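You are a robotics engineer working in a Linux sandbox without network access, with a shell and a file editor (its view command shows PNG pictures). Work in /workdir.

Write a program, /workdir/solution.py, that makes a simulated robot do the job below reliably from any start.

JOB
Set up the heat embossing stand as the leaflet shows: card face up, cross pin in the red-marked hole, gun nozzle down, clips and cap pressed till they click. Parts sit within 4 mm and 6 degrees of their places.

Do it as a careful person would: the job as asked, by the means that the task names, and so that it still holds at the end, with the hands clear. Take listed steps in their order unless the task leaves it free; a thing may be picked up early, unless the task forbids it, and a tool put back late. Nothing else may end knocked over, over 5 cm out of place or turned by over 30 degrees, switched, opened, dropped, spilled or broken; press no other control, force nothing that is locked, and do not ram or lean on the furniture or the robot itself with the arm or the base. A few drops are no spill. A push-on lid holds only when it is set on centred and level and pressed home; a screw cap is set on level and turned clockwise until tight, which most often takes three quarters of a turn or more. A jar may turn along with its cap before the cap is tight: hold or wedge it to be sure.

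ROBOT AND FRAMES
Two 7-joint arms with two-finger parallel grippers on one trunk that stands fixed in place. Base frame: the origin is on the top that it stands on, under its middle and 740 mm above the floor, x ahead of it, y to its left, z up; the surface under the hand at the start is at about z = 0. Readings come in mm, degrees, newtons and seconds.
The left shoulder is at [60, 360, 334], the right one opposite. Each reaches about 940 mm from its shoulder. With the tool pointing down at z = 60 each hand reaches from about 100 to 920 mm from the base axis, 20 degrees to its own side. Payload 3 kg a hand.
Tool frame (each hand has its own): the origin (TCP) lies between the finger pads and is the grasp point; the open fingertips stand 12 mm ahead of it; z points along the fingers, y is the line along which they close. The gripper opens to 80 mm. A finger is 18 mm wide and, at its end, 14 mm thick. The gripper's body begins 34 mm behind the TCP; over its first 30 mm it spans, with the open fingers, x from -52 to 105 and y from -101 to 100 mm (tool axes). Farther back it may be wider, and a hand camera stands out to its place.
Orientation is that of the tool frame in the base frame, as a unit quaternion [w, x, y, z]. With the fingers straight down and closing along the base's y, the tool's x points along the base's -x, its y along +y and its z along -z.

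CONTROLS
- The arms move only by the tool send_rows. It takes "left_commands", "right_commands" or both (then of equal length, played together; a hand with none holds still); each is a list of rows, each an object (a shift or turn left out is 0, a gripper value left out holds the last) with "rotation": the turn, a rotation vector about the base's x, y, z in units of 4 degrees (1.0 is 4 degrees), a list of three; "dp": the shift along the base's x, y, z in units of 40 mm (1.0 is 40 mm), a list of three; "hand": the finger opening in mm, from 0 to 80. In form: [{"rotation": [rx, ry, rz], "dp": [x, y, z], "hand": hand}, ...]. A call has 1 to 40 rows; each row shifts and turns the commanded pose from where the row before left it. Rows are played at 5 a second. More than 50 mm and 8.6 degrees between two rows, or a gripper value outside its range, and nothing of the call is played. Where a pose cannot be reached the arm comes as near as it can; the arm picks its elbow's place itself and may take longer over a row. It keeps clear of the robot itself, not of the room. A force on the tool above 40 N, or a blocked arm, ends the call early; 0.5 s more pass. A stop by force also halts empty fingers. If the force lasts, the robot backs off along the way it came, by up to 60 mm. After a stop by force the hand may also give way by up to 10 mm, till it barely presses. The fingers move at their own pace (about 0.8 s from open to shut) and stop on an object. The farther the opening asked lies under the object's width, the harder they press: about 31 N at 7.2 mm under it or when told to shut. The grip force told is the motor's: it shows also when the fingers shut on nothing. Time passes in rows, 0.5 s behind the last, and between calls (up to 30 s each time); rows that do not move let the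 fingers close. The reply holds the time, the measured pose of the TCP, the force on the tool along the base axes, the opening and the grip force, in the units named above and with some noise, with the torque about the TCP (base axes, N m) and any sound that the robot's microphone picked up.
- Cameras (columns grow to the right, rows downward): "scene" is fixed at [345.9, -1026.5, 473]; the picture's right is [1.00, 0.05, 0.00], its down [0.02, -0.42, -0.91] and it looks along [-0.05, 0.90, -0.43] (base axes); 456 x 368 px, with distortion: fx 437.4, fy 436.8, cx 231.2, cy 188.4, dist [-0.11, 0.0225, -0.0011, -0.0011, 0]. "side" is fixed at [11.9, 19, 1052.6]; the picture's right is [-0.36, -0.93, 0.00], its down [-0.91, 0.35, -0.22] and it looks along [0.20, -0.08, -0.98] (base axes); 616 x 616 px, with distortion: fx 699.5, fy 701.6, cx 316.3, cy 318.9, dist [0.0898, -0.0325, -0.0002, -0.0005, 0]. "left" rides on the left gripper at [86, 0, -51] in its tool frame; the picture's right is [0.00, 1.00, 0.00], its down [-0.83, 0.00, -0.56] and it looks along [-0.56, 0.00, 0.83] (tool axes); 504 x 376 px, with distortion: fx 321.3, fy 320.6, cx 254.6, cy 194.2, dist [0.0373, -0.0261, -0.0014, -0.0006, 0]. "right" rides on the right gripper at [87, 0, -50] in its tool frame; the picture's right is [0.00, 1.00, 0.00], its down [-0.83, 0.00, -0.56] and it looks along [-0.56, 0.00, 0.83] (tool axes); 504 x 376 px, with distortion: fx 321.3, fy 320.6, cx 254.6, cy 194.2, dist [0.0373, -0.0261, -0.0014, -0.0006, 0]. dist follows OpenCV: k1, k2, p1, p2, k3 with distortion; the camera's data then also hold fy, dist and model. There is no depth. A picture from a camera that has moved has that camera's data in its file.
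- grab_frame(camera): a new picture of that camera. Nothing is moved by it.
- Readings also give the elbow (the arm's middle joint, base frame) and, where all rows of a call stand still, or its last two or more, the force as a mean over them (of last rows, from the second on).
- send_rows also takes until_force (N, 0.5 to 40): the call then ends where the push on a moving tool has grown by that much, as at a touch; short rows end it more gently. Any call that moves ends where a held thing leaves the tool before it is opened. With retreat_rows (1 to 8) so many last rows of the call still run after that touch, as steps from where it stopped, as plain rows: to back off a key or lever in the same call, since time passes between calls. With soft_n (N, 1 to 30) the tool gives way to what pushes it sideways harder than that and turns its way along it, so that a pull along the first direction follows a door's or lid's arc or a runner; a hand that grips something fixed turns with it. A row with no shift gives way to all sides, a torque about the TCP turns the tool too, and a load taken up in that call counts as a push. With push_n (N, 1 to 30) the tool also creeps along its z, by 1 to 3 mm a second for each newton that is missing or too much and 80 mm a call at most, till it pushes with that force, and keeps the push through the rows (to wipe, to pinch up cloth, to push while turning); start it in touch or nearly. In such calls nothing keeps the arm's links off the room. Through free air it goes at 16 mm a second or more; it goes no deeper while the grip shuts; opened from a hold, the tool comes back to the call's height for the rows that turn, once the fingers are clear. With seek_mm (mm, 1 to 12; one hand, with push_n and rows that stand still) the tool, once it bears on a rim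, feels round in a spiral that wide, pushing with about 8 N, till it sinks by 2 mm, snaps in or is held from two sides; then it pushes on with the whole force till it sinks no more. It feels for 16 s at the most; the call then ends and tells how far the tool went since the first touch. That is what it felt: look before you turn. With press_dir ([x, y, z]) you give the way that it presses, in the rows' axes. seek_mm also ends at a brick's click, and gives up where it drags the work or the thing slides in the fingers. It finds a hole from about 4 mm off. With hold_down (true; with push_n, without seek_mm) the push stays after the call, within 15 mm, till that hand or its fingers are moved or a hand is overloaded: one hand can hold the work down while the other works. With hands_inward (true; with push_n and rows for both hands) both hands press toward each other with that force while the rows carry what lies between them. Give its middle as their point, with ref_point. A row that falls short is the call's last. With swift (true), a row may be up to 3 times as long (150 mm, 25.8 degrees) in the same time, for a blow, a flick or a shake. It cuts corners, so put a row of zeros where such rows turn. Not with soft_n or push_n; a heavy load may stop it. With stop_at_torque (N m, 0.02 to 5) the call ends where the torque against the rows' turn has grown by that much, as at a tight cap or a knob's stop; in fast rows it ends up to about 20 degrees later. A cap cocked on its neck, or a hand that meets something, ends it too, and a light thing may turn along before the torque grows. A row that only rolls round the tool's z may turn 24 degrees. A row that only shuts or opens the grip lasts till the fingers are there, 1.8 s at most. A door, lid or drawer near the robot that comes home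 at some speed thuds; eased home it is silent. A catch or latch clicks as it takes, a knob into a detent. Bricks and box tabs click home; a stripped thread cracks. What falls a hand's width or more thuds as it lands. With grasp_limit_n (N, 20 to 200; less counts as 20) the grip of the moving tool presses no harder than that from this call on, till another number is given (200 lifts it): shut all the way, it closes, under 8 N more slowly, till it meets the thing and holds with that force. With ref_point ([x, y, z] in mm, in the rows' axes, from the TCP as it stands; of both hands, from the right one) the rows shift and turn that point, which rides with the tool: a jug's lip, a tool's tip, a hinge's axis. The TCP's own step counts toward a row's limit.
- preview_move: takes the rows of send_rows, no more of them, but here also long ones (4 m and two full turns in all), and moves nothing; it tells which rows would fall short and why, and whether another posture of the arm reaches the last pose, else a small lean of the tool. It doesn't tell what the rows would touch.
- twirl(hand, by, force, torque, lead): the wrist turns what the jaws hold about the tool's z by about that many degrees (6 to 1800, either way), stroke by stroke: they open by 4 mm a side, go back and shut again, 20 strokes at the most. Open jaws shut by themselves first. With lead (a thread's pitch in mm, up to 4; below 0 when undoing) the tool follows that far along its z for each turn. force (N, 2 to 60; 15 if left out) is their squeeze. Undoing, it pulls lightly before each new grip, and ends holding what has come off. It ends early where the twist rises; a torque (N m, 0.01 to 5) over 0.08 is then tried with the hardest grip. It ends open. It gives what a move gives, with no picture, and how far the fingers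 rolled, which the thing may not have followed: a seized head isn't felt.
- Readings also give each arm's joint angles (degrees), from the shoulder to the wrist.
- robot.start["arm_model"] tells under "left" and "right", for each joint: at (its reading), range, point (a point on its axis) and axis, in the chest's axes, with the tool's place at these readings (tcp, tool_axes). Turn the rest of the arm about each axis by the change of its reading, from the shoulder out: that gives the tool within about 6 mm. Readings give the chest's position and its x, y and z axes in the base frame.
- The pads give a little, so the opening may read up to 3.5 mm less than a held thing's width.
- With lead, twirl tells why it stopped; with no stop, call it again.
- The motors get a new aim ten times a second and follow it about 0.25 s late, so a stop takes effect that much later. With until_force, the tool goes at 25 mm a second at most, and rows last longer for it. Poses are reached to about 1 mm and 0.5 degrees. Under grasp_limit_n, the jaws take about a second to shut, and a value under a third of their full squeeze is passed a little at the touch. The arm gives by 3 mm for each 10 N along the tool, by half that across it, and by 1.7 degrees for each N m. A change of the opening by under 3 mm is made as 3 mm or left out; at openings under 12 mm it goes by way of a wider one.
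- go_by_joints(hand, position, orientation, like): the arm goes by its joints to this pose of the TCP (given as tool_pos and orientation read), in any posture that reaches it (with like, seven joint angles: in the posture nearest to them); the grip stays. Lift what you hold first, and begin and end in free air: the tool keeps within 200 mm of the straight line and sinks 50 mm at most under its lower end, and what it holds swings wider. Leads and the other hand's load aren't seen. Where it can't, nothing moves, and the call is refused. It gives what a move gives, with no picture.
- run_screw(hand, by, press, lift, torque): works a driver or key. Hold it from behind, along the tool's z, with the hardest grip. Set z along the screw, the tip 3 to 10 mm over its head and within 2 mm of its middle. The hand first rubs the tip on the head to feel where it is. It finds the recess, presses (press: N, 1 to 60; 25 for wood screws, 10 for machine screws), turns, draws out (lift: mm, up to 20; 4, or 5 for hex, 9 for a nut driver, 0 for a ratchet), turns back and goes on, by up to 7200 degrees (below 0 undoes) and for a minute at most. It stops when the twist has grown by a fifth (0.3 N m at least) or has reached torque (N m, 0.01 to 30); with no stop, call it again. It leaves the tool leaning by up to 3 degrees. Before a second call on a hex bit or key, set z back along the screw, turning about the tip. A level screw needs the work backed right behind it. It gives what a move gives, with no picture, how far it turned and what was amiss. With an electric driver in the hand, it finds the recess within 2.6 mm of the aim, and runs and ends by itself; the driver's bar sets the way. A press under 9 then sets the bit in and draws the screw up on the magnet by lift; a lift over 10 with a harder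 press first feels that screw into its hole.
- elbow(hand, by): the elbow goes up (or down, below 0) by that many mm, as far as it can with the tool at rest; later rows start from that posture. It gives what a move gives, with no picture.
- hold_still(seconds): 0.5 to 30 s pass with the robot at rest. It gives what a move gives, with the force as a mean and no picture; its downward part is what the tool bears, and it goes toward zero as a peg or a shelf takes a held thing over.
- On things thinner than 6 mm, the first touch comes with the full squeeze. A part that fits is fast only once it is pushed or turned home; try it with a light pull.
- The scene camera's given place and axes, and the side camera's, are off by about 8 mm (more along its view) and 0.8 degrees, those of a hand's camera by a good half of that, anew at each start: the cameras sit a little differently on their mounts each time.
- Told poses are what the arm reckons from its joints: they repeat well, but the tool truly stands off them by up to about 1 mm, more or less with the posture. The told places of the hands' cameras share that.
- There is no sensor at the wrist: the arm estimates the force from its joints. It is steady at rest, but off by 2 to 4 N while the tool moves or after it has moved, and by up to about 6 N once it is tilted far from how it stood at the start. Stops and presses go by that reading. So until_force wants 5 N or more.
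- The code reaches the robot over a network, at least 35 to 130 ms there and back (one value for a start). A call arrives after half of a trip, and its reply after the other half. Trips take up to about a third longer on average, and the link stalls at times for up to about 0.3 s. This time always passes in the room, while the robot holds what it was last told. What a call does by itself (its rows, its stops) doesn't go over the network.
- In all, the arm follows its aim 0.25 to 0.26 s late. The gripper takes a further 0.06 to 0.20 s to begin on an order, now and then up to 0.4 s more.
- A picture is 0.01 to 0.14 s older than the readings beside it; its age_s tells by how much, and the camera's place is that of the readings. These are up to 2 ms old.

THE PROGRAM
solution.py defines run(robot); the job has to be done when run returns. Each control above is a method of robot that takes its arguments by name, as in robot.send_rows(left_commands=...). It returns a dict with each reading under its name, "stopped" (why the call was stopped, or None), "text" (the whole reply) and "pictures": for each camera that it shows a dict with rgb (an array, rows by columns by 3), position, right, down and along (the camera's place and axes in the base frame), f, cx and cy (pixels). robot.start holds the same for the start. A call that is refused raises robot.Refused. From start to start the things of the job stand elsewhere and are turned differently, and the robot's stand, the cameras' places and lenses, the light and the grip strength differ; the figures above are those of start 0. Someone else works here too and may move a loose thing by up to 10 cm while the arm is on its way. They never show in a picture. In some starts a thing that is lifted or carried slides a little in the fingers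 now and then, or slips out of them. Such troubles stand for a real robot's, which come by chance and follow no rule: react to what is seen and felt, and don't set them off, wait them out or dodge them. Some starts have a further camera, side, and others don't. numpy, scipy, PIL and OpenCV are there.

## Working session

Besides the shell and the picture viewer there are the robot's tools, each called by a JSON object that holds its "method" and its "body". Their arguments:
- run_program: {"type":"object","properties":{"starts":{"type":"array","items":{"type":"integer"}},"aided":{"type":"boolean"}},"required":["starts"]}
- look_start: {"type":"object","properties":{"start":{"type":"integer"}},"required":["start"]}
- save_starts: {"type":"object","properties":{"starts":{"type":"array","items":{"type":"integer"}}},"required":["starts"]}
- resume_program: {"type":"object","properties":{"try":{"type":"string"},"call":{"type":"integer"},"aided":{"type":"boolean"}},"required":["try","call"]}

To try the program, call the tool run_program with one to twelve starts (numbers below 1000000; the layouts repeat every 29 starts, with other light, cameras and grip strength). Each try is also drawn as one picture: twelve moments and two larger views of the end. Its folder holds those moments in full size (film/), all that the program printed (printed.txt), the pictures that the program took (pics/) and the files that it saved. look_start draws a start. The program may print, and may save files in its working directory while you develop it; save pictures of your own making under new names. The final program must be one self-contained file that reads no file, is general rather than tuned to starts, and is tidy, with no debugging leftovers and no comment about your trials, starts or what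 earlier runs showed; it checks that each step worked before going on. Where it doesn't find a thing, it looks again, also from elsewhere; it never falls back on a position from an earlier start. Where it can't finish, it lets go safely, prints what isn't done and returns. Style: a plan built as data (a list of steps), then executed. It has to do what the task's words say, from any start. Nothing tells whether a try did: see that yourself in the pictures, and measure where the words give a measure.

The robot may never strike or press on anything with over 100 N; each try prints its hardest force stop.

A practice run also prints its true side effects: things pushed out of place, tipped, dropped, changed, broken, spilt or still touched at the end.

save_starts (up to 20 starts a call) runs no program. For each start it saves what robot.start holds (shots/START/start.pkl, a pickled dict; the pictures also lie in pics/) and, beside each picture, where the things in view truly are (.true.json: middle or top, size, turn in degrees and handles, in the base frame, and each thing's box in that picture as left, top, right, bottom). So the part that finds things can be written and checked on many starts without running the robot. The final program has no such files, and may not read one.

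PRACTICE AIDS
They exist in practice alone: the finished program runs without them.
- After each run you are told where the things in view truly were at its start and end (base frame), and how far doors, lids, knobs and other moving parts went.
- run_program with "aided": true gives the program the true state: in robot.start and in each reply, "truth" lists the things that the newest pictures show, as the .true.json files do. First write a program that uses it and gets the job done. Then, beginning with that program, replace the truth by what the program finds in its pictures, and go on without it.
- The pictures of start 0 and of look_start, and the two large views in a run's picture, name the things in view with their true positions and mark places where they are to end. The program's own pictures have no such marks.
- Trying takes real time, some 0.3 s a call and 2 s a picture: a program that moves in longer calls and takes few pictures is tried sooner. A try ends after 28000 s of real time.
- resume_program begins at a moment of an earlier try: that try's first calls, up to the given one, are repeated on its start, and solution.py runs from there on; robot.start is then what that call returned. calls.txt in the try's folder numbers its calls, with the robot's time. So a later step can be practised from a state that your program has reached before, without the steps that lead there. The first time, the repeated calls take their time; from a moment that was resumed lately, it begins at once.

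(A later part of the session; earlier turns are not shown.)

{"method": "run_program", "body": {"starts": [128,132,135,136,137,138,139,140,141,142,143,144], "aided": true}}

```text
start 128: the program ran to its end; ended at 703 s after 501 calls; force stops 0; side effects: none; picture: runs/051_start128/film.png
truly, at the start (base frame, mm): gold powder pot middle [298.0, -107.0, 28.0], turned -70.0 degrees; copper powder pot middle [182.0, -308.0, 17.0], turned -87.0 degrees; silver powder pot middle [248.0, -224.0, 28.0], turned 170.0 degrees; white tile middle [495.0, 57.0, 13.0], turned 179.0 degrees; powdered card middle [380.0, 105.0, 20.0], turned -90.0 degrees; square column middle [490.0, -15.0, 88.0], turned -90.0 degrees; cross pin middle [405.0, -388.0, 18.0], turned 152.0 degrees; holder arm middle [372.0, -5.0, 25.0], turned -90.0 degrees; cordless heat gun middle [496.0, -460.0, 32.0], turned -180.0 degrees; red clip middle [177.0, 85.0, 9.0], turned -76.0 degrees; red clip middle [291.0, 106.0, 18.0], turned -73.0 degrees; column cap middle [324.0, -218.0, 17.0], turned 0.0 degrees; heat stand leaflet middle [679.0, -175.0, 133.0], turned -92.0 degrees; stand base middle [430.0, -200.0, 31.0], turned -90.0 degrees; purple project board middle [385.0, -200.0, 16.0], turned -90.0 degrees; napkin middle [431.0, 361.0, 27.0], its own corners [[329.0, 467.0, 45.0], [367.0, 330.0, 0.0], [522.0, 265.0, 8.0], [581.0, 346.0, 15.0]], 23% lying open
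truly, at the end (base frame, mm): gold powder pot middle [380.0, -286.0, 42.0], turned -10.0 degrees; copper powder pot middle [430.0, -286.0, 42.0], turned -160.0 degrees; silver powder pot middle [480.0, -286.0, 42.0], turned -101.0 degrees; white tile middle [402.0, -165.0, 27.0], turned -90.0 degrees; powdered card middle [402.0, -164.0, 33.0], turned -90.0 degrees; square column middle [476.0, -165.0, 102.0], turned -90.0 degrees; cross pin middle [476.0, -169.0, 110.0], turned 1.0 degrees; holder arm middle [432.0, -165.0, 126.0], turned -90.0 degrees; cordless heat gun middle [396.0, -165.0, 175.0], turned -91.0 degrees; red clip middle [402.0, -218.0, 44.0], turned 164.0 degrees; red clip middle [402.0, -112.0, 44.0], turned -124.0 degrees; column cap middle [473.0, -165.0, 181.0], turned 40.0 degrees; heat stand leaflet middle [679.0, -175.0, 133.0], turned -92.0 degrees
The stand is set up.

start 132: the program ran to its end; ended at 604 s after 453 calls; force stops 0; side effects: none; picture: runs/051_start132/film.png
truly, at the start (base frame, mm): gold powder pot middle [182.0, -146.0, 17.0], turned 85.0 degrees; copper powder pot middle [199.0, -206.0, 19.0], turned 113.0 degrees; silver powder pot middle [291.0, -97.0, 28.0], turned 134.0 degrees; white tile middle [558.0, 230.0, 12.0], turned -164.0 degrees; powdered card middle [380.0, 205.0, 20.0], turned -90.0 degrees; square column middle [490.0, 85.0, 88.0], turned -90.0 degrees; cross pin middle [405.0, -288.0, 18.0], turned 152.0 degrees; holder arm middle [372.0, 95.0, 25.0], turned -90.0 degrees; cordless heat gun middle [496.0, -360.0, 32.0], turned -180.0 degrees; red clip middle [163.0, 171.0, 9.0], turned 125.0 degrees; red clip middle [227.0, 275.0, 18.0], turned -75.0 degrees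; column cap middle [322.0, 6.0, 17.0], turned 92.0 degrees; heat stand leaflet middle [670.0, -100.0, 133.0], turned -90.0 degrees; stand base middle [430.0, -100.0, 31.0], turned -90.0 degrees; purple project board middle [385.0, -100.0, 16.0], turned -90.0 degrees; napkin middle [431.0, 461.0, 27.0], its own corners [[329.0, 567.0, 45.0], [367.0, 430.0, 0.0], [522.0, 365.0, 8.0], [581.0, 446.0, 15.0]], 23% lying open
truly, at the end (base frame, mm): gold powder pot middle [380.0, -187.0, 42.0], turned -153.0 degrees; copper powder pot middle [430.0, -187.0, 42.0], turned 113.0 degrees; silver powder pot middle [481.0, -187.0, 42.0], turned 114.0 degrees; white tile middle [402.0, -65.0, 27.0], turned 90.0 degrees; powdered card middle [402.0, -66.0, 33.0], turned -90.0 degrees; square column middle [476.0, -65.0, 102.0], turned -90.0 degrees; cross pin middle [476.0, -72.0, 110.0], turned -179.0 degrees; holder arm middle [432.0, -65.0, 126.0], turned -90.0 degrees; cordless heat gun middle [397.0, -65.0, 175.0], turned -72.0 degrees; red clip middle [402.0, -12.0, 44.0], turned 95.0 degrees; red clip middle [402.0, -118.0, 44.0], turned -55.0 degrees; column cap middle [474.0, -65.0, 181.0], turned 52.0 degrees
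The stand is set up.

start 135: the program ran to its end; ended at 634 s after 474 calls; force stops 0; side effects: none; picture: runs/051_start135/film.png
truly, at the start (base frame, mm): gold powder pot middle [248.0, -182.0, 28.0], turned -160.0 degrees; copper powder pot middle [134.0, -74.0, 17.0], turned -104.0 degrees; silver powder pot middle [132.0, -198.0, 17.0], turned 85.0 degrees; white tile middle [513.0, 122.0, 11.0], turned -166.0 degrees; powdered card middle [330.0, 155.0, 20.0], turned -90.0 degrees; square column middle [440.0, 35.0, 88.0], turned -90.0 degrees; cross pin middle [356.0, -338.0, 18.0], turned 152.0 degrees; holder arm middle [322.0, 45.0, 25.0], turned -90.0 degrees; cordless heat gun middle [446.0, -410.0, 32.0], turned -180.0 degrees; red clip middle [210.0, 174.0, 18.0], turned 28.0 degrees; red clip middle [210.0, 63.0, 18.0], turned -62.0 degrees; column cap middle [208.0, -17.0, 17.0], turned 39.0 degrees; heat stand leaflet middle [615.0, -153.0, 133.0], turned -90.0 degrees; stand base middle [380.0, -150.0, 31.0], turned -90.0 degrees; purple project board middle [335.0, -150.0, 16.0], turned -90.0 degrees; teal ribbon reel middle [670.0, -650.0, 10.0], turned 90.0 degrees
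truly, at the end (base frame, mm): gold powder pot middle [331.0, -236.0, 42.0], turned -151.0 degrees; copper powder pot middle [380.0, -237.0, 42.0], turned -141.0 degrees; silver powder pot middle [430.0, -236.0, 42.0], turned 92.0 degrees; white tile middle [353.0, -114.0, 27.0], turned -90.0 degrees; powdered card middle [352.0, -115.0, 33.0], turned -90.0 degrees; square column middle [426.0, -115.0, 102.0], turned -90.0 degrees; cross pin middle [426.0, -119.0, 110.0], turned -180.0 degrees; holder arm middle [382.0, -115.0, 126.0], turned -90.0 degrees; cordless heat gun middle [347.0, -115.0, 175.0], turned -91.0 degrees; red clip middle [352.0, -62.0, 44.0], turned -2.0 degrees; red clip middle [352.0, -168.0, 44.0], turned -163.0 degrees; column cap middle [424.0, -115.0, 181.0], turned 28.0 degrees; heat stand leaflet middle [615.0, -153.0, 133.0], turned -90.0 degrees
The stand is set up.

start 136: the program ran to its end; ended at 785 s after 569 calls; force stops 0; side effects: none; picture: runs/051_start136/film.png
truly, at the start (base frame, mm): gold powder pot middle [247.0, 1.0, 28.0], turned -119.0 degrees; copper powder pot middle [151.0, -23.0, 23.0], turned 22.0 degrees; silver powder pot middle [188.0, -87.0, 28.0], turned -44.0 degrees; white tile middle [472.0, 291.0, 13.0], turned -125.0 degrees; powdered card middle [330.0, 255.0, 20.0], turned -90.0 degrees; square column middle [440.0, 135.0, 88.0], turned -90.0 degrees; cross pin middle [355.0, -238.0, 18.0], turned 152.0 degrees; holder arm middle [322.0, 145.0, 25.0], turned -90.0 degrees; cordless heat gun middle [446.0, -310.0, 32.0], turned -180.0 degrees; red clip middle [215.0, 262.0, 18.0], turned -57.0 degrees; red clip middle [117.0, 164.0, 9.0], turned 180.0 degrees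; column cap middle [102.0, 79.0, 8.0], turned 9.0 degrees; heat stand leaflet middle [615.0, -50.0, 133.0], turned -90.0 degrees; stand base middle [380.0, -50.0, 31.0], turned -90.0 degrees; purple project board middle [335.0, -50.0, 16.0], turned -90.0 degrees; napkin middle [381.0, 511.0, 27.0], its own corners [[279.0, 617.0, 45.0], [317.0, 480.0, 0.0], [472.0, 415.0, 8.0], [531.0, 496.0, 15.0]], 23% lying open
truly, at the end (base frame, mm): gold powder pot middle [331.0, -136.0, 42.0], turned -131.0 degrees; copper powder pot middle [380.0, -137.0, 42.0], turned -77.0 degrees; silver powder pot middle [430.0, -136.0, 42.0], turned -54.0 degrees; white tile middle [353.0, -15.0, 27.0], turned -90.0 degrees; powdered card middle [353.0, -14.0, 33.0], turned -90.0 degrees; square column middle [426.0, -15.0, 102.0], turned -90.0 degrees; cross pin middle [426.0, -22.0, 110.0], turned 180.0 degrees; holder arm middle [382.0, -15.0, 126.0], turned -90.0 degrees; cordless heat gun middle [347.0, -15.0, 175.0], turned -62.0 degrees; red clip middle [352.0, -68.0, 44.0], turned -36.0 degrees; red clip middle [352.0, 38.0, 44.0], turned 180.0 degrees; column cap middle [424.0, -15.0, 181.0], turned -101.0 degrees
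Trying again, as the card has left the fingers.
Trying again, as the gold pot has left the fingers.
Trying again, as the holder has left the fingers.
Trying again, as the holder has slid too far in the fingers.
The stand is set up.

start 137: the program ran to its end; ended at 582 s after 428 calls; force stops 0; side effects: none; picture: runs/051_start137/film.png
truly, at the start (base frame, mm): gold powder pot middle [178.0, 1.0, 19.0], turned -77.0 degrees; copper powder pot middle [305.0, -32.0, 28.0], turned 110.0 degrees; silver powder pot middle [289.0, -159.0, 28.0], turned 159.0 degrees; white tile middle [560.0, 245.0, 11.0], turned -117.0 degrees; powdered card middle [380.0, 205.0, 20.0], turned -90.0 degrees; square column middle [490.0, 85.0, 88.0], turned -90.0 degrees; cross pin middle [406.0, -288.0, 18.0], turned 152.0 degrees; holder arm middle [372.0, 95.0, 25.0], turned -90.0 degrees; cordless heat gun middle [496.0, -360.0, 32.0], turned -180.0 degrees; red clip middle [258.0, 203.0, 18.0], turned -123.0 degrees; red clip middle [297.0, 338.0, 9.0], turned 13.0 degrees; column cap middle [308.0, 26.0, 17.0], turned 2.0 degrees; napkin middle [431.0, 461.0, 27.0], its own corners [[329.0, 567.0, 45.0], [367.0, 430.0, 0.0], [522.0, 366.0, 8.0], [581.0, 447.0, 15.0]], 23% lying open; heat stand leaflet middle [677.0, -112.0, 133.0], turned -91.0 degrees; patterned paper pad middle [665.0, 540.0, 5.0], turned -83.0 degrees; stand base middle [430.0, -100.0, 31.0], turned -90.0 degrees
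truly, at the end (base frame, mm): gold powder pot middle [381.0, -186.0, 42.0], turned -156.0 degrees; copper powder pot middle [431.0, -186.0, 42.0], turned 80.0 degrees; silver powder pot middle [480.0, -186.0, 42.0], turned 140.0 degrees; white tile middle [402.0, -64.0, 27.0], turned -90.0 degrees; powdered card middle [402.0, -66.0, 33.0], turned -90.0 degrees; square column middle [476.0, -65.0, 102.0], turned -90.0 degrees; cross pin middle [476.0, -68.0, 110.0], turned -1.0 degrees; holder arm middle [432.0, -65.0, 126.0], turned -90.0 degrees; cordless heat gun middle [397.0, -64.0, 175.0], turned -71.0 degrees; red clip middle [402.0, -118.0, 44.0], turned -144.0 degrees; red clip middle [402.0, -12.0, 44.0], turned 44.0 degrees; column cap middle [474.0, -65.0, 181.0], turned -28.0 degrees
Trying again, as the card has left the fingers.
The stand is set up.

start 138: the program ran to its end; ended at 663 s after 480 calls; force stops 0; side effects: none; picture: runs/051_start138/film.png
truly, at the start (base frame, mm): gold powder pot middle [126.0, -38.0, 17.0], turned -90.0 degrees; copper powder pot middle [128.0, -159.0, 19.0], turned -79.0 degrees; silver powder pot middle [201.0, 53.0, 28.0], turned 169.0 degrees; white tile middle [469.0, 310.0, 13.0], turned -69.0 degrees; powdered card middle [330.0, 255.0, 20.0], turned -90.0 degrees; square column middle [440.0, 135.0, 88.0], turned -90.0 degrees; cross pin middle [355.0, -238.0, 18.0], turned 152.0 degrees; holder arm middle [322.0, 145.0, 25.0], turned -90.0 degrees; cordless heat gun middle [446.0, -310.0, 32.0], turned -180.0 degrees; red clip middle [213.0, 206.0, 18.0], turned -67.0 degrees; red clip middle [184.0, 329.0, 18.0], turned -65.0 degrees; column cap middle [204.0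, 132.0, 17.0], turned 33.0 degrees; heat stand leaflet middle [629.0, 37.0, 133.0], turned -90.0 degrees; stand base middle [380.0, -50.0, 31.0], turned -90.0 degrees; purple project board middle [335.0, -50.0, 16.0], turned -90.0 degrees; napkin middle [381.0, 511.0, 27.0], its own corners [[279.0, 617.0, 45.0], [317.0, 480.0, 0.0], [472.0, 415.0, 8.0], [531.0, 496.0, 15.0]], 23% lying open
truly, at the end (base frame, mm): gold powder pot middle [330.0, -135.0, 42.0], turned 128.0 degrees; copper powder pot middle [381.0, -136.0, 42.0], turned -100.0 degrees; silver powder pot middle [430.0, -136.0, 42.0], turned 110.0 degrees; white tile middle [352.0, -15.0, 27.0], turned -90.0 degrees; powdered card middle [353.0, -15.0, 33.0], turned -90.0 degrees; square column middle [426.0, -15.0, 102.0], turned -90.0 degrees; cross pin middle [426.0, -18.0, 110.0], turned 180.0 degrees; holder arm middle [382.0, -15.0, 126.0], turned -90.0 degrees; cordless heat gun middle [347.0, -14.0, 175.0], turned -61.0 degrees; red clip middle [352.0, 38.0, 44.0], turned -90.0 degrees; red clip middle [352.0, -68.0, 44.0], turned -75.0 degrees; column cap middle [424.0, -15.0, 181.0], turned 3.0 degrees
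Trying again, as the copper pot is not where it was.
The stand is set up.

start 139: the program ran to its end; ended at 570 s after 437 calls; force stops 0; side effects: none; picture: runs/051_start139/film.png
truly, at the start (base frame, mm): gold powder pot middle [203.0, -116.0, 19.0], turned -149.0 degrees; copper powder pot middle [200.0, -39.0, 23.0], turned -71.0 degrees; silver powder pot middle [275.0, -174.0, 28.0], turned -59.0 degrees; white tile middle [373.0, 298.0, 12.0], turned -61.0 degrees; powdered card middle [380.0, 205.0, 20.0], turned -90.0 degrees; square column middle [490.0, 85.0, 88.0], turned -90.0 degrees; cross pin middle [406.0, -288.0, 18.0], turned 152.0 degrees; holder arm middle [378.0, 94.0, 25.0], turned 71.0 degrees; cordless heat gun middle [496.0, -360.0, 32.0], turned -180.0 degrees; red clip middle [171.0, 211.0, 9.0], turned 146.0 degrees; red clip middle [258.0, 298.0, 15.0], turned -9.0 degrees; column cap middle [120.0, 49.0, 8.0], turned 45.0 degrees; heat stand leaflet middle [676.0, -102.0, 133.0], turned -91.0 degrees; stand base middle [430.0, -100.0, 31.0], turned -90.0 degrees; purple project board middle [385.0, -100.0, 16.0], turned -90.0 degrees; napkin middle [431.0, 461.0, 27.0], its own corners [[329.0, 567.0, 45.0], [367.0, 430.0, 0.0], [522.0, 366.0, 8.0], [581.0, 447.0, 15.0]], 23% lying open
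truly, at the end (base frame, mm): gold powder pot middle [380.0, -186.0, 42.0], turned -128.0 degrees; copper powder pot middle [431.0, -186.0, 42.0], turned -130.0 degrees; silver powder pot middle [481.0, -186.0, 42.0], turned -79.0 degrees; white tile middle [403.0, -64.0, 27.0], turned -90.0 degrees; powdered card middle [402.0, -66.0, 33.0], turned -90.0 degrees; square column middle [476.0, -65.0, 102.0], turned -90.0 degrees; cross pin middle [476.0, -68.0, 110.0], turned -177.0 degrees; holder arm middle [432.0, -65.0, 126.0], turned -90.0 degrees; cordless heat gun middle [397.0, -64.0, 175.0], turned -71.0 degrees; red clip middle [402.0, -118.0, 44.0], turned 157.0 degrees; red clip middle [402.0, -12.0, 44.0], turned -9.0 degrees; column cap middle [474.0, -65.0, 181.0], turned -7.0 degrees
Trying again, as the cap is not where it was.
The stand is set up.

start 140: the program ran to its end; ended at 793 s after 570 calls; force stops 0; side effects: none; picture: runs/051_start140/film.png
truly, at the start (base frame, mm): gold powder pot middle [244.0, -89.0, 28.0], turned 36.0 degrees; copper powder pot middle [245.0, -199.0, 28.0], turned -155.0 degrees; silver powder pot middle [146.0, -78.0, 19.0], turned -100.0 degrees; white tile middle [407.0, 223.0, 13.0], turned 105.0 degrees; powdered card middle [330.0, 205.0, 20.0], turned -90.0 degrees; square column middle [440.0, 85.0, 88.0], turned -90.0 degrees; cross pin middle [356.0, -288.0, 18.0], turned 152.0 degrees; holder arm middle [322.0, 95.0, 25.0], turned -90.0 degrees; cordless heat gun middle [446.0, -360.0, 32.0], turned -180.0 degrees; red clip middle [117.0, 205.0, 9.0], turned -67.0 degrees; red clip middle [164.0, 280.0, 16.0], turned 170.0 degrees; column cap middle [160.0,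 74.0, 13.0], turned -92.0 degrees; heat stand leaflet middle [620.0, -122.0, 133.0], turned -90.0 degrees; stand base middle [380.0, -100.0, 31.0], turned -90.0 degrees; teal ribbon reel middle [670.0, -600.0, 10.0], turned 90.0 degrees; napkin middle [381.0, 461.0, 27.0], its own corners [[279.0, 567.0, 45.0], [317.0, 430.0, 0.0], [472.0, 366.0, 8.0], [531.0, 447.0, 15.0]], 23% lying open
truly, at the end (base frame, mm): gold powder pot middle [331.0, -185.0, 42.0], turned 40.0 degrees; copper powder pot middle [380.0, -185.0, 42.0], turned -165.0 degrees; silver powder pot middle [431.0, -185.0, 42.0], turned -140.0 degrees; white tile middle [352.0, -64.0, 27.0], turned 90.0 degrees; powdered card middle [352.0, -64.0, 33.0], turned -90.0 degrees; square column middle [426.0, -65.0, 102.0], turned -90.0 degrees; cross pin middle [426.0, -69.0, 110.0], turned -1.0 degrees; holder arm middle [382.0, -64.0, 126.0], turned -90.0 degrees; cordless heat gun middle [347.0, -64.0, 175.0], turned -82.0 degrees; red clip middle [352.0, -118.0, 44.0], turned -37.0 degrees; red clip middle [352.0, -12.0, 44.0], turned 111.0 degrees; column cap middle [424.0, -65.0, 181.0], turned 178.0 degrees
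Trying again, as the pin is not where it was.
The stand is set up.

start 141: the program ran to its end; ended at 630 s after 447 calls; force stops 0; side effects: none; picture: runs/051_start141/film.png
truly, at the start (base frame, mm): gold powder pot middle [184.0, -44.0, 17.0], turned 91.0 degrees; copper powder pot middle [281.0, -24.0, 28.0], turned 98.0 degrees; silver powder pot middle [262.0, -187.0, 28.0], turned 35.0 degrees; white tile middle [506.0, 273.0, 13.0], turned -131.0 degrees; powdered card middle [380.0, 205.0, 20.0], turned -90.0 degrees; square column middle [490.0, 85.0, 88.0], turned -90.0 degrees; cross pin middle [406.0, -288.0, 18.0], turned 152.0 degrees; holder arm middle [372.0, 95.0, 25.0], turned -90.0 degrees; cordless heat gun middle [496.0, -360.0, 32.0], turned -180.0 degrees; red clip middle [168.0, 200.0, 9.0], turned -139.0 degrees; red clip middle [223.0, 117.0, 18.0], turned 126.0 degrees; column cap middle [187.0, 12.0, 8.0], turned 14.0 degrees; heat stand leaflet middle [671.0, -115.0, 133.0], turned -92.0 degrees; stand base middle [430.0, -100.0, 31.0], turned -90.0 degrees; napkin middle [431.0, 461.0, 27.0], its own corners [[329.0, 567.0, 45.0], [367.0, 430.0, 0.0], [522.0, 366.0, 8.0], [581.0, 447.0, 15.0]], 23% lying open; purple project board middle [385.0, -100.0, 16.0], turned -90.0 degrees
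truly, at the end (base frame, mm): gold powder pot middle [381.0, -186.0, 42.0], turned -101.0 degrees; copper powder pot middle [430.0, -186.0, 42.0], turned 69.0 degrees; silver powder pot middle [480.0, -186.0, 42.0], turned 15.0 degrees; white tile middle [403.0, -65.0, 27.0], turned -90.0 degrees; powdered card middle [403.0, -64.0, 33.0], turned -90.0 degrees; square column middle [476.0, -65.0, 102.0], turned -90.0 degrees; cross pin middle [476.0, -69.0, 110.0], turned 0.0 degrees; holder arm middle [432.0, -65.0, 126.0], turned -90.0 degrees; cordless heat gun middle [397.0, -64.0, 175.0], turned -72.0 degrees; red clip middle [402.0, -12.0, 44.0], turned -167.0 degrees; red clip middle [402.0, -118.0, 44.0], turned 76.0 degrees; column cap middle [474.0, -65.0, 181.0], turned 54.0 degrees
The stand is set up.

start 142: the program ran to its end; ended at 802 s after 608 calls; force stops 0; side effects: none; picture: runs/051_start142/film.png
truly, at the start (base frame, mm): gold powder pot middle [224.0, 7.0, 28.0], turned 11.0 degrees; copper powder pot middle [200.0, -49.0, 28.0], turned 64.0 degrees; silver powder pot middle [126.0, -117.0, 17.0], turned -107.0 degrees; white tile middle [416.0, 331.0, 13.0], turned 118.0 degrees; powdered card middle [330.0, 255.0, 20.0], turned -90.0 degrees; square column middle [440.0, 135.0, 88.0], turned -90.0 degrees; cross pin middle [356.0, -238.0, 18.0], turned 152.0 degrees; holder arm middle [358.0, 171.0, 25.0], turned -92.0 degrees; cordless heat gun middle [446.0, -310.0, 32.0], turned -180.0 degrees; red clip middle [230.0, 270.0, 18.0], turned -90.0 degrees; red clip middle [115.0, 173.0, 9.0], turned -65.0 degrees; column cap middle [205.0, 141.0, 17.0], turned 35.0 degrees; heat stand leaflet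 middle [625.0, -102.0, 133.0], turned -91.0 degrees; napkin middle [380.0, 511.0, 27.0], its own corners [[279.0, 617.0, 45.0], [317.0, 480.0, 0.0], [472.0, 416.0, 8.0], [531.0, 497.0, 15.0]], 23% lying open; patterned paper pad middle [615.0, 590.0, 5.0], turned -83.0 degrees; stand base middle [380.0, -50.0, 31.0], turned -90.0 degrees
truly, at the end (base frame, mm): gold powder pot middle [330.0, -136.0, 42.0], turned -30.0 degrees; copper powder pot middle [380.0, -136.0, 42.0], turned 34.0 degrees; silver powder pot middle [431.0, -135.0, 42.0], turned -50.0 degrees; white tile middle [352.0, -14.0, 27.0], turned 90.0 degrees; powdered card middle [353.0, -16.0, 33.0], turned -91.0 degrees; square column middle [426.0, -15.0, 102.0], turned -90.0 degrees; cross pin middle [426.0, -18.0, 110.0], turned -177.0 degrees; holder arm middle [382.0, -15.0, 126.0], turned -90.0 degrees; cordless heat gun middle [347.0, -14.0, 175.0], turned -71.0 degrees; red clip middle [352.0, -68.0, 44.0], turned -50.0 degrees; red clip middle [352.0, 38.0, 44.0], turned -95.0 degrees; column cap middle [424.0, -14.0, 181.0], turned 6.0 degrees
Trying again, as the fingers shut to 0 mm, which does not fit the silver pot.
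Trying again, as no grip on the pin leaves the hand enough room.
Trying again, as the pin was not found.
The stand is set up.

start 143: the program ran to its end; ended at 894 s after 689 calls; force stops 0; side effects: none; picture: runs/051_start143/film.png
truly, at the start (base frame, mm): gold powder pot middle [246.0, 12.0, 28.0], turned -157.0 degrees; copper powder pot middle [147.0, -153.0, 19.0], turned -54.0 degrees; silver powder pot middle [224.0, -153.0, 28.0], turned -4.0 degrees; white tile middle [321.0, 318.0, 13.0], turned 180.0 degrees; powdered card middle [330.0, 255.0, 20.0], turned -90.0 degrees; square column middle [440.0, 135.0, 88.0], turned -90.0 degrees; cross pin middle [356.0, -238.0, 18.0], turned 152.0 degrees; holder arm middle [321.0, 145.0, 25.0], turned -90.0 degrees; cordless heat gun middle [446.0, -310.0, 32.0], turned -180.0 degrees; red clip middle [176.0, 257.0, 18.0], turned 123.0 degrees; red clip middle [261.0, 234.0, 18.0], turned 34.0 degrees; column cap middle [112.0, 121.0, 8.0], turned 170.0 degrees; heat stand leaflet middle [615.0, -62.0, 133.0], turned -90.0 degrees; stand base middle [380.0, -50.0, 31.0], turned -90.0 degrees; purple project board middle [335.0, -50.0, 16.0], turned -90.0 degrees; napkin middle [380.0, 511.0, 27.0], its own corners [[279.0, 617.0, 45.0], [317.0, 480.0, 0.0], [472.0, 416.0, 8.0], [531.0, 497.0, 15.0]], 23% lying open
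truly, at the end (base frame, mm): gold powder pot middle [330.0, -136.0, 42.0], turned 162.0 degrees; copper powder pot middle [380.0, -136.0, 42.0], turned -54.0 degrees; silver powder pot middle [431.0, -136.0, 42.0], turned -13.0 degrees; white tile middle [352.0, -15.0, 27.0], turned 90.0 degrees; powdered card middle [353.0, -15.0, 33.0], turned -90.0 degrees; square column middle [426.0, -14.0, 102.0], turned -90.0 degrees; cross pin middle [425.0, -18.0, 110.0], turned -1.0 degrees; holder arm middle [382.0, -15.0, 126.0], turned -90.0 degrees; cordless heat gun middle [347.0, -14.0, 175.0], turned -61.0 degrees; red clip middle [352.0, -68.0, 44.0], turned 143.0 degrees; red clip middle [352.0, 38.0, 44.0], turned 14.0 degrees; column cap middle [424.0, -14.0, 181.0], turned 151.0 degrees
Trying again, as no grip on the pin leaves the hand enough room.
Trying again, as no grip on the pin leaves the hand enough room.
Trying again, as no grip on the pin leaves the hand enough room.
Trying again, as no grip on the pin leaves the hand enough room.
Trying again, as the pin was not found.
The stand is set up.

start 144: the program ran to its end; ended at 614 s after 461 calls; force stops 0; side effects: none; picture: runs/051_start144/film.png
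truly, at the start (base frame, mm): gold powder pot middle [150.0, -56.0, 19.0], turned -150.0 degrees; copper powder pot middle [183.0, -139.0, 28.0], turned -114.0 degrees; silver powder pot middle [235.0, -8.0, 28.0], turned 180.0 degrees; white tile middle [443.0, 247.0, 13.0], turned -172.0 degrees; powdered card middle [330.0, 205.0, 20.0], turned -90.0 degrees; square column middle [440.0, 85.0, 88.0], turned -90.0 degrees; cross pin middle [356.0, -288.0, 18.0], turned 152.0 degrees; holder arm middle [333.0, 76.0, 25.0], turned -104.0 degrees; cordless heat gun middle [446.0, -360.0, 32.0], turned -180.0 degrees; red clip middle [171.0, 231.0, 18.0], turned 47.0 degrees; red clip middle [82.0, 147.0, 9.0], turned 149.0 degrees; column cap middle [199.0, -269.0, 17.0], turned 180.0 degrees; heat stand leaflet middle [625.0, -103.0, 133.0], turned -89.0 degrees; stand base middle [380.0, -100.0, 31.0], turned -90.0 degrees; purple project board middle [335.0, -100.0, 16.0], turned -90.0 degrees; napkin middle [381.0, 461.0, 27.0], its own corners [[279.0, 567.0, 45.0], [317.0, 430.0, 0.0], [472.0, 366.0, 8.0], [531.0, 447.0, 15.0]], 23% lying open
truly, at the end (base frame, mm): gold powder pot middle [330.0, -186.0, 42.0], turned 105.0 degrees; copper powder pot middle [380.0, -186.0, 42.0], turned -124.0 degrees; silver powder pot middle [430.0, -186.0, 42.0], turned 130.0 degrees; white tile middle [353.0, -65.0, 27.0], turned 90.0 degrees; powdered card middle [351.0, -64.0, 33.0], turned -90.0 degrees; square column middle [426.0, -65.0, 102.0], turned -90.0 degrees; cross pin middle [426.0, -68.0, 110.0], turned -180.0 degrees; holder arm middle [382.0, -65.0, 126.0], turned -90.0 degrees; cordless heat gun middle [347.0, -65.0, 175.0], turned -81.0 degrees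; red clip middle [352.0, -118.0, 44.0], turned 87.0 degrees; red clip middle [352.0, -12.0, 44.0], turned 130.0 degrees; column cap middle [424.0, -65.0, 181.0], turned -139.0 degrees
Trying again, as the gold pot is not where it was.
The stand is set up.
```

```bash
cd /workdir; for s in 142 143; do echo == $s; grep -v "preview_move\|forecast" runs/051_start$s/log.txt | grep -n "pin\|silver\|PRINT" | cut -c1-170 | head -40; done; echo; grep -v "preview_move\|forecast" runs/051_start136/log.txt | grep "holder\|PRINT\|short" | cut -c1-170 | tail -32
```

```text
== 142
6:[54 52] find pin e[-0.3 0.1 -0. ] lean 90.0/91
11:[54 52] find silver pot e[0.4 0.4 -0.2] lean 88.0/88
87:[225 286] leg silver pot left [114. -116. 17.] tilt 4 cam -1 -> [456. 286. 26.] tilt 4 cam 180 STAGE 1.3s
89:[232 292] refine silver pot e[0.6 -0.2 -0.2] lean 88.0/88 0.54 13
90:[232 292] leg silver pot left [114. -117. 17.] tilt 4 cam -1 -> [456. 286. 26.] tilt 4 cam 180 STAGE 1.4s
92:[240 305] PRINT Trying again, as the fingers shut to 0 mm, which does not fit the silver pot.
94:[248 314] confirm NO silver pot e[60.6 -41.2 -0.2] lean 88.0/88 0.00
96:[260 331] find silver pot e[0.7 0.1 -0.2] lean 88.0/88
97:[260 331] leg silver pot left [74. -85. 22.] tilt 10 cam -45 -> [436. 277. 31.] tilt 10 cam -135 STAGE 3.4s
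98:[260 331] leg silver pot left [74. -85. 22.] tilt 10 cam -45 -> [436. 277. 31.] tilt 10 cam -135 STAGE 3.8s
100:[267 348] refine silver pot e[0.2 -0.4 -0.2] lean 88.0/88 0.43 4
101:[267 348] leg silver pot left [74. -86. 22.] tilt 10 cam -45 -> [436. 277. 31.] tilt 10 cam -135 STAGE 2.7s
102:[267 348] leg silver pot left [74. -86. 22.] tilt 10 cam -45 -> [436. 277. 31.] tilt 10 cam -135 STAGE 3.1s
105:[280 370] load silver pot e[3.7 2.8 -3.5] lean 83.5/88 0.68
109:[288 380] confirm ok silver pot e[-0.5 -1.5 1.1] lean 88.0/88 0.87
110:[288 380] leg silver pot left [449. 290. 28.] tilt 46 cam -134 -> [431. -137. 53.] tilt 42 cam 50 0.4s
112:[295 386] refine silver pot e[-0.3 -0.9 0.2] lean 85.4/88 0.51 2
113:[295 386] leg silver pot left [449. 291. 27.] tilt 43 cam -134 -> [431. -137. 53.] tilt 42 cam 50 0.4s
116:[307 403] load silver pot e[-1.8 -1.8 0.6] lean 1.0/2 0.56
122:[313 411] confirm ok silver pot e[-2.3 -1.9 1.3] lean 0.5/0 0.75
136:[341 449] leg pin left [355. -258. 27.] tilt 5 cam 89 -> [446. 266. 27.] tilt 10 cam 90 STAGE 1.8s
137:[349 460] refine pin e[-0.3 0.1 -0. ] lean 90.0/91 0.50 13
138:[349 460] leg pin left [355. -258. 27.] tilt 5 cam 89 -> [446. 266. 27.] tilt 10 cam 90 STAGE 1.8s
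140:[360 476] load pin e[0.2 -2. -1.6] lean 93.1/91 0.61
144:[366 484] confirm ok pin e[-1. -1.5 -1.7] lean 91.0/91 0.75
145:[366 484] leg pin left [441. 261. 24.] tilt 27 cam 91 -> [428. -45. 118.] tilt 26 cam 90 1.9s
146:[372 490] refine pin e[0.2 1.3 2.4] lean 90.0/91 0.62 2
147:[372 490] leg pin left [443. 266. 25.] tilt 26 cam 91 -> [428. -43. 114.] tilt 26 cam 90 0.5s
149:[382 502] load pin e[1.4 -0.1 -3.1] lean 89.1/91 0.60
153:[386 512] load pin e[1. 0.1 4.8] lean 84.5/90 0.80
155:[390 516] confirm ok pin e[2. 3.8 -48.5] lean 90.0/93 0.66
157:[400 529] confirm NO pin e[2. 3.8 -48.5] lean 90.0/93 0.10
159:[416 547] find pin e[66.8 -9. -92.4] lean 90.0/93
160:[416 547] PRINT Trying again, as no grip on the pin leaves the hand enough room.
162:[426 572] confirm NO pin e[66.8 -9. -92.4] lean 90.0/93 0.06
164:[442 590] find pin lost
165:[476 627] find pin lost
167:[486 636] find pin lost
169:[494 636] find pin lost
170:[494 636] PRINT Trying again, as the pin was not found.
== 143
7:[55 55] find pin e[-0.4 0.5 -0. ] lean 90.0/91
12:[55 55] find silver pot e[-0.3 0.9 -0.2] lean 0.0/0
86:[219 282] leg silver pot left [224. -152. 40.] tilt 0 cam 60 -> [430. -134. 54.] tilt 0 cam 50 0.6s
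87:[225 286] refine silver pot e[-0.3 1. -0.2] lean 0.0/0 0.67 13
88:[225 286] leg silver pot left [224. -152. 40.] tilt 0 cam 60 -> [430. -134. 54.] tilt 0 cam 50 0.6s
90:[236 298] load silver pot e[-0.1 1.1 -0.6] lean 0.3/0 0.77
95:[244 309] confirm ok silver pot e[-0.8 1.2 0.1] lean 0.7/0 0.87
107:[268 341] leg pin left [355. -257. 27.] tilt 5 cam 89 -> [445. 236. 27.] tilt 10 cam 90 STAGE 2.1s
109:[277 354] refine pin e[-0.6 0.6 -0. ] lean 90.0/91 0.56 13
110:[277 354] leg pin left [354. -257. 26.] tilt 5 cam 89 -> [444. 236. 26.] tilt 5 cam 90 STAGE 2.0s
112:[288 370] load pin e[-0.4 0.4 0.9] lean 93.3/91 0.70
117:[297 382] confirm ok pin e[-0.7 1.7 -0.3] lean 90.7/91 0.69
118:[297 382] leg pin left [442. 231. 26.] tilt 27 cam 89 -> [428. -43. 118.] tilt 26 cam 90 0.5s
119:[303 386] refine pin e[-0.7 1.9 -0. ] lean 90.0/91 0.69 2
120:[303 386] leg pin left [442. 232. 25.] tilt 26 cam 90 -> [428. -43. 117.] tilt 26 cam 90 0.5s
122:[314 398] load pin e[0.2 0.8 -0.7] lean 90.0/91 0.70
126:[320 410] load pin e[-0.7 1.4 -0.1] lean 89.9/91 0.77
128:[324 415] confirm ok pin e[1.5 5.8 -48.3] lean 90.0/93 0.73
130:[334 429] confirm NO pin e[1.5 5.8 -48.3] lean 90.0/93 0.11
132:[350 448] find pin lost
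133:[386 488] find pin e[199.6 -252.9 -101. ] lean 90.0/93
134:[386 488] PRINT Trying again, as no grip on the pin leaves the hand enough room.
136:[386 488] confirm NO pin e[199.6 -252.9 -101. ] lean 90.0/93 0.00
138:[398 513] find pin e[300.1 -188.7 -101. ] lean 90.0/93
139:[398 513] PRINT Trying again, as no grip on the pin leaves the hand enough room.
141:[398 513] confirm NO pin e[300.1 -188.7 -101. ] lean 90.0/93 0.00
143:[398 513] find pin lost
144:[434 555] find pin e[197.8 -252.9 -101. ] lean 90.0/93
145:[434 555] PRINT Trying again, as no grip on the pin leaves the hand enough room.
147:[434 555] confirm NO pin e[197.8 -252.9 -101. ] lean 90.0/93 0.00
149:[446 581] find pin lost
150:[482 620] find pin e[208.6 -252.3 -101. ] lean 90.0/93
151:[482 620] PRINT Trying again, as no grip on the pin leaves the hand enough room.
153:[482 620] confirm NO pin e[208.6 -252.3 -101. ] lean 90.0/93 0.00
155:[494 645] find pin lost
156:[530 683] find pin lost
158:[536 694] find pin lost
160:[544 694] find pin lost
161:[544 694] PRINT Trying again, as the pin was not found.
163:[556 712] find pin lost

[385 508] leg holder right [334. 145. 26.] tilt 20 cam 0 -> [398. -14. 129.] tilt 20 cam -0 0.1s
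[394 520] refine holder e[-1.1 -0.1 -0. ] lean 0.0/0 yaw 0.0/-90 0.74 13
[394 520] leg holder right [334. 145. 26.] tilt 20 cam 0 -> [398. -14. 129.] tilt 20 cam -0 0.1s
[404 532] PRINT Trying again, as the holder has left the fingers.
[416 548] find holder e[-1.5 -0.6 -0. ] lean 0.0/0 yaw -1.9/-92
[416 548] leg holder right [332. 146. 28.] tilt 20 cam 178 -> [396. -15. 132.] tilt 20 cam -180 0.1s
[422 556] refine holder e[-1.5 -0.7 -0. ] lean 0.0/0 yaw -1.9/-92 0.67 4
[422 556] leg holder right [332. 146. 28.] tilt 20 cam 178 -> [396. -15. 132.] tilt 20 cam -180 0.1s
[433 567] load holder e[-1.4 -0.3 -0.6] lean 0.4/0 yaw 0.4/-90 0.71
[442 589] short 36.8
[445 592] load holder e[-1.6 -0.2 -1.3] lean 30.0/30 yaw 0.1/-90 0.70
[449 601] load holder e[0.5 -0.6 -0.1] lean 0.2/0 yaw 179.8/90 0.76
[453 607] short -0.0
[455 610] PRINT Trying again, as the holder has slid too far in the fingers.
[465 624] confirm ok holder e[-0.2 0.5 -1. ] lean 0.5/0 yaw 180.0/90 0.75
[465 624] leg holder left [431. 256. 25.] tilt 20 cam -180 -> [395. -15. 129.] tilt 21 cam -0 0.1s
[471 628] refine holder e[0. 0.6 -0. ] lean 0.0/0 yaw -180.0/90 0.72 3
[471 628] leg holder left [431. 257. 26.] tilt 20 cam -180 -> [395. -15. 129.] tilt 21 cam -0 0.1s
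[481 644] load holder e[0.3 0.5 0.4] lean 1.1/1 yaw -0.3/-90 0.67
[483 655] short -0.1
[487 659] confirm ok holder e[0.2 0.1 0.1] lean 1.0/2 yaw 0.0/-90 0.67
[506 688] track base e[0. 0.1 -0.8] lean 0.0/0 yaw 0.0/-90 0.45 | holder e[-1. -0.5 -0.7] lean 1.9/2 yaw 0.3/-90 0.82 | column e[0.4 0.1 -0.5] lean 0.6/0 yaw 0.2/-90 0.71
[511 698] short 7.9
[514 700] track base e[-0.4 0.1 -0.9] lean 0.0/0 yaw -0.0/-90 0.51 | holder e[-1.4 -0.4 -1.2] lean 2.6/3 yaw 0.1/-90 0.83 | column e[-0.9 -0.1 -0.6] lean 1.2/1 yaw 0.2/-9
[516 704] short 1.4
[527 716] track base e[-0.6 0.4 -0.8] lean 0.0/0 yaw -0.1/-90 0.49 | holder e[-0.9 -0.3 -0.4] lean 3.0/3 yaw 0.3/-90 0.82 | column e[-0. 0.3 -0.5] lean 1.8/2 yaw 0.3/-90 
[544 735] track base e[-0.6 0.4 -0.6] lean 0.0/0 yaw -0.1/-90 0.00 | holder e[-0.9 -0.3 -0.3] lean 3.0/3 yaw 0.3/-90 0.00 | column e[-0. 0.3 -0.3] lean 1.8/2 yaw 0.3/-90 
[546 743] short -0.5
[551 749] track base e[-0.3 0.4 -0.7] lean 0.0/0 yaw -0.1/-90 0.61 | holder e[-1.4 0.1 -0.3] lean 3.0/4 yaw 0.0/-90 0.76 | column e[-0.4 0.1 -0.4] lean 1.8/2 yaw 0.0/-90 
[567 774] track base e[-0.4 0.7 -0. ] lean 0.0/0 yaw -0.2/-90 0.56 | holder e[-1.2 0.3 -0.1] lean 3.6/4 yaw -0.2/-90 0.70 | column e[-0.3 0.2 0.2] lean 1.8/2 yaw -1.1/-90
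[567 774] confirm ok holder e[-1. 0.3 -0.5] lean 3.7/4 yaw -0.2/-90 0.71
[567 774] PRINT The stand is set up.
```

```bash
cd /workdir; grep -n "" runs/051_start136/log.txt | grep -A22 "433 567\] load" | cut -c1-200; python3 lostcases.py | tail -24
```

```text
159:[433 567] load holder e[-1.4 -0.3 -0.6] lean 0.4/0 yaw 0.4/-90 0.71
160:[433 567] track base e[-0.6 -0.5 -0.9] lean 0.0/0 yaw 0.1/-90 0.62 | column e[-2.1 -0.5 -0.6] lean 1.2/0 yaw 0.1/-90 0.62 |
161:[437 572] settle [-0.4 0.2 0.2] [42. -4. 5. 148. -36. 25. 78.] [348. 21. 24. 62.]
162:[438 575] feel touch [-0.7 0. 61.6] F [0.5, -0.9, 0.2] gap 12.9
163:[439 579] wiggle [393. -15.3 191. ] [0.5, -1.5, 3.8]
164:[440 583] feel touch [-0.7 -0.1 38.8] F [1.0, -0.4, 1.9] gap 12.9
165:[441 588] wiggle [393.2 -15.1 168.6] [0.7, -1.3, 5.7]
166:[442 589] feel touch [-0.6 0.1 38.8] F [0.1, -1.4, 0.7] gap 12.9
167:[442 589] short 36.8
168:[445 592] load holder e[-1.6 -0.2 -1.3] lean 30.0/30 yaw 0.1/-90 0.70
169:[445 592] track base e[-0.6 -0.6 -0.9] lean 0.0/0 yaw 0.1/-90 0.64 | column e[-1.9 -0.4 -0.6] lean 1.2/0 yaw -0.0/-90 0.70 |
170:[449 601] load holder e[0.5 -0.6 -0.1] lean 0.2/0 yaw 179.8/90 0.76
171:[452 605] settle [0.3 0.3 0.5] [44. 53. 20. 86. -35. 43. -98.] [620. 9. 39. -114.]
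172:[453 607] short -0.0
173:[455 610] PRINT Trying again, as the holder has slid too far in the fingers.
174:[465 624] track base e[-0.3 -0.3 -0.8] lean 0.0/0 yaw -0.1/-90 0.45 | column e[-1.5 -0.2 -0.5] lean 1.2/0 yaw -0.2/-90 0.00 |
175:[465 624] confirm ok holder e[-0.2 0.5 -1. ] lean 0.5/0 yaw 180.0/90 0.75
176:[465 624] leg holder left [431. 256. 25.] tilt 20 cam -180 -> [395. -15. 129.] tilt 21 cam -0 0.1s
177:[471 628] refine holder e[0. 0.6 -0. ] lean 0.0/0 yaw -180.0/90 0.72 3
178:[471 628] leg holder left [431. 257. 26.] tilt 20 cam -180 -> [395. -15. 129.] tilt 21 cam -0 0.1s
179:[477 635] shut 13.3 [18. 21. -3. 144. 11. 35. 5.] [381. 6. 36. 10.]
180:[481 644] load holder e[0.3 0.5 0.4] lean 1.1/1 yaw -0.3/-90 0.67
181:[481 644] track base e[0.3 0.1 -0.6] lean 0.0/0 yaw 0.3/-90 0.71 | column e[0.4 0.7 -0.3] lean 0.0/0 yaw 0.3/-90 0.87 |
78 050_start124 256 copper pot [ 252. -247.   28.] 0 | e[0.8 1.5 -0.2] lean 0.0/0
79 050_start125 183 gold pot [ 318. -215.   28.] 0 | e[0.4 -0.3 -0.2] lean 0.0/0
80 050_start126 309 column [491.  85.  88.] 0 | e[-0.5 -0.2 -0.2] lean 0.0/0 yaw -1.5/-90
81 050_start128 108 card [373. -31.  24.] 17 | lost
82 050_start128 177 card [373. -31.  24.] 17 | lost
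83 050_start130 219 copper pot [296. -56.  28.] 0 | e[0.8 -0.1 -0.2] lean 0.0/0
84 050_start130 302 column [490.  36.  88.] 0 | e[0.3 -0.7 -0.2] lean 0.0/0 yaw -1.7/-90
85 050_start131 226 copper pot [ 310. -226.   26.] 88 | e[-0.9 -0.1 -0.2] lean 88.0/88
86 050_start132 72 tile [644. 243.   4.] 0 | e[-66. -177.5 3.5] lean 0.0/0 yaw 179.8/-159
87 050_start132 96 tile [644. 243.   4.] 0 | e[-66.5 -177.1 -0. ] lean 0.0/0 yaw 179.9/-159
88 050_start133 217 copper pot [294. -51.  28.] 0 | e[-1.9 0.9 -0.2] lean 0.0/0
89 051_start136 111 card [331. 235.  20.] 0 | e[-0.9 -1. -0.3] lean 0.0/0 yaw 0.8/-89
90 051_start136 229 gold pot [260. -12.  28.] 0 | e[0. 0.7 -0.2] lean 0.0/0
91 051_start136 416 holder [321. 147.  25.] 0 | e[-1.5 -0.6 -0. ] lean 0.0/0 yaw -1.9/-92
92 051_start137 114 card [402. -66.  33.] 0 | e[0.4 0.6 -1.6] lean 0.0/0 yaw 0.7/-90
93 051_start138 240 copper pot [  94. -117.   19.] 0 | e[0.3 1.3 -0.2] lean 0.0/0
94 051_start139 363 cap [ 97. 144.   8.] 0 | e[-0. 0.4 -0. ] lean 0.0/0
95 051_start140 369 pin [429. -67. 110.] 93 | lost
96 051_start142 260 silver pot [ 66. -76.  17.] 88 | e[0.7 0.1 -0.2] lean 88.0/88
97 051_start142 416 pin [428. -17. 110.] 93 | e[66.8 -9. -92.4] lean 90.0/93
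98 051_start142 442 pin [428. -17. 110.] 93 | lost
99 051_start143 350 pin [427. -17. 110.] 93 | lost
100 051_start143 398 pin [427. -17. 110.] 93 | e[300.1 -188.7 -101. ] lean 90.0/93
101 051_start144 190 gold pot [121.   8.  19.] 0 | e[-0.9 -2. -0.2] lean 0.0/0
```

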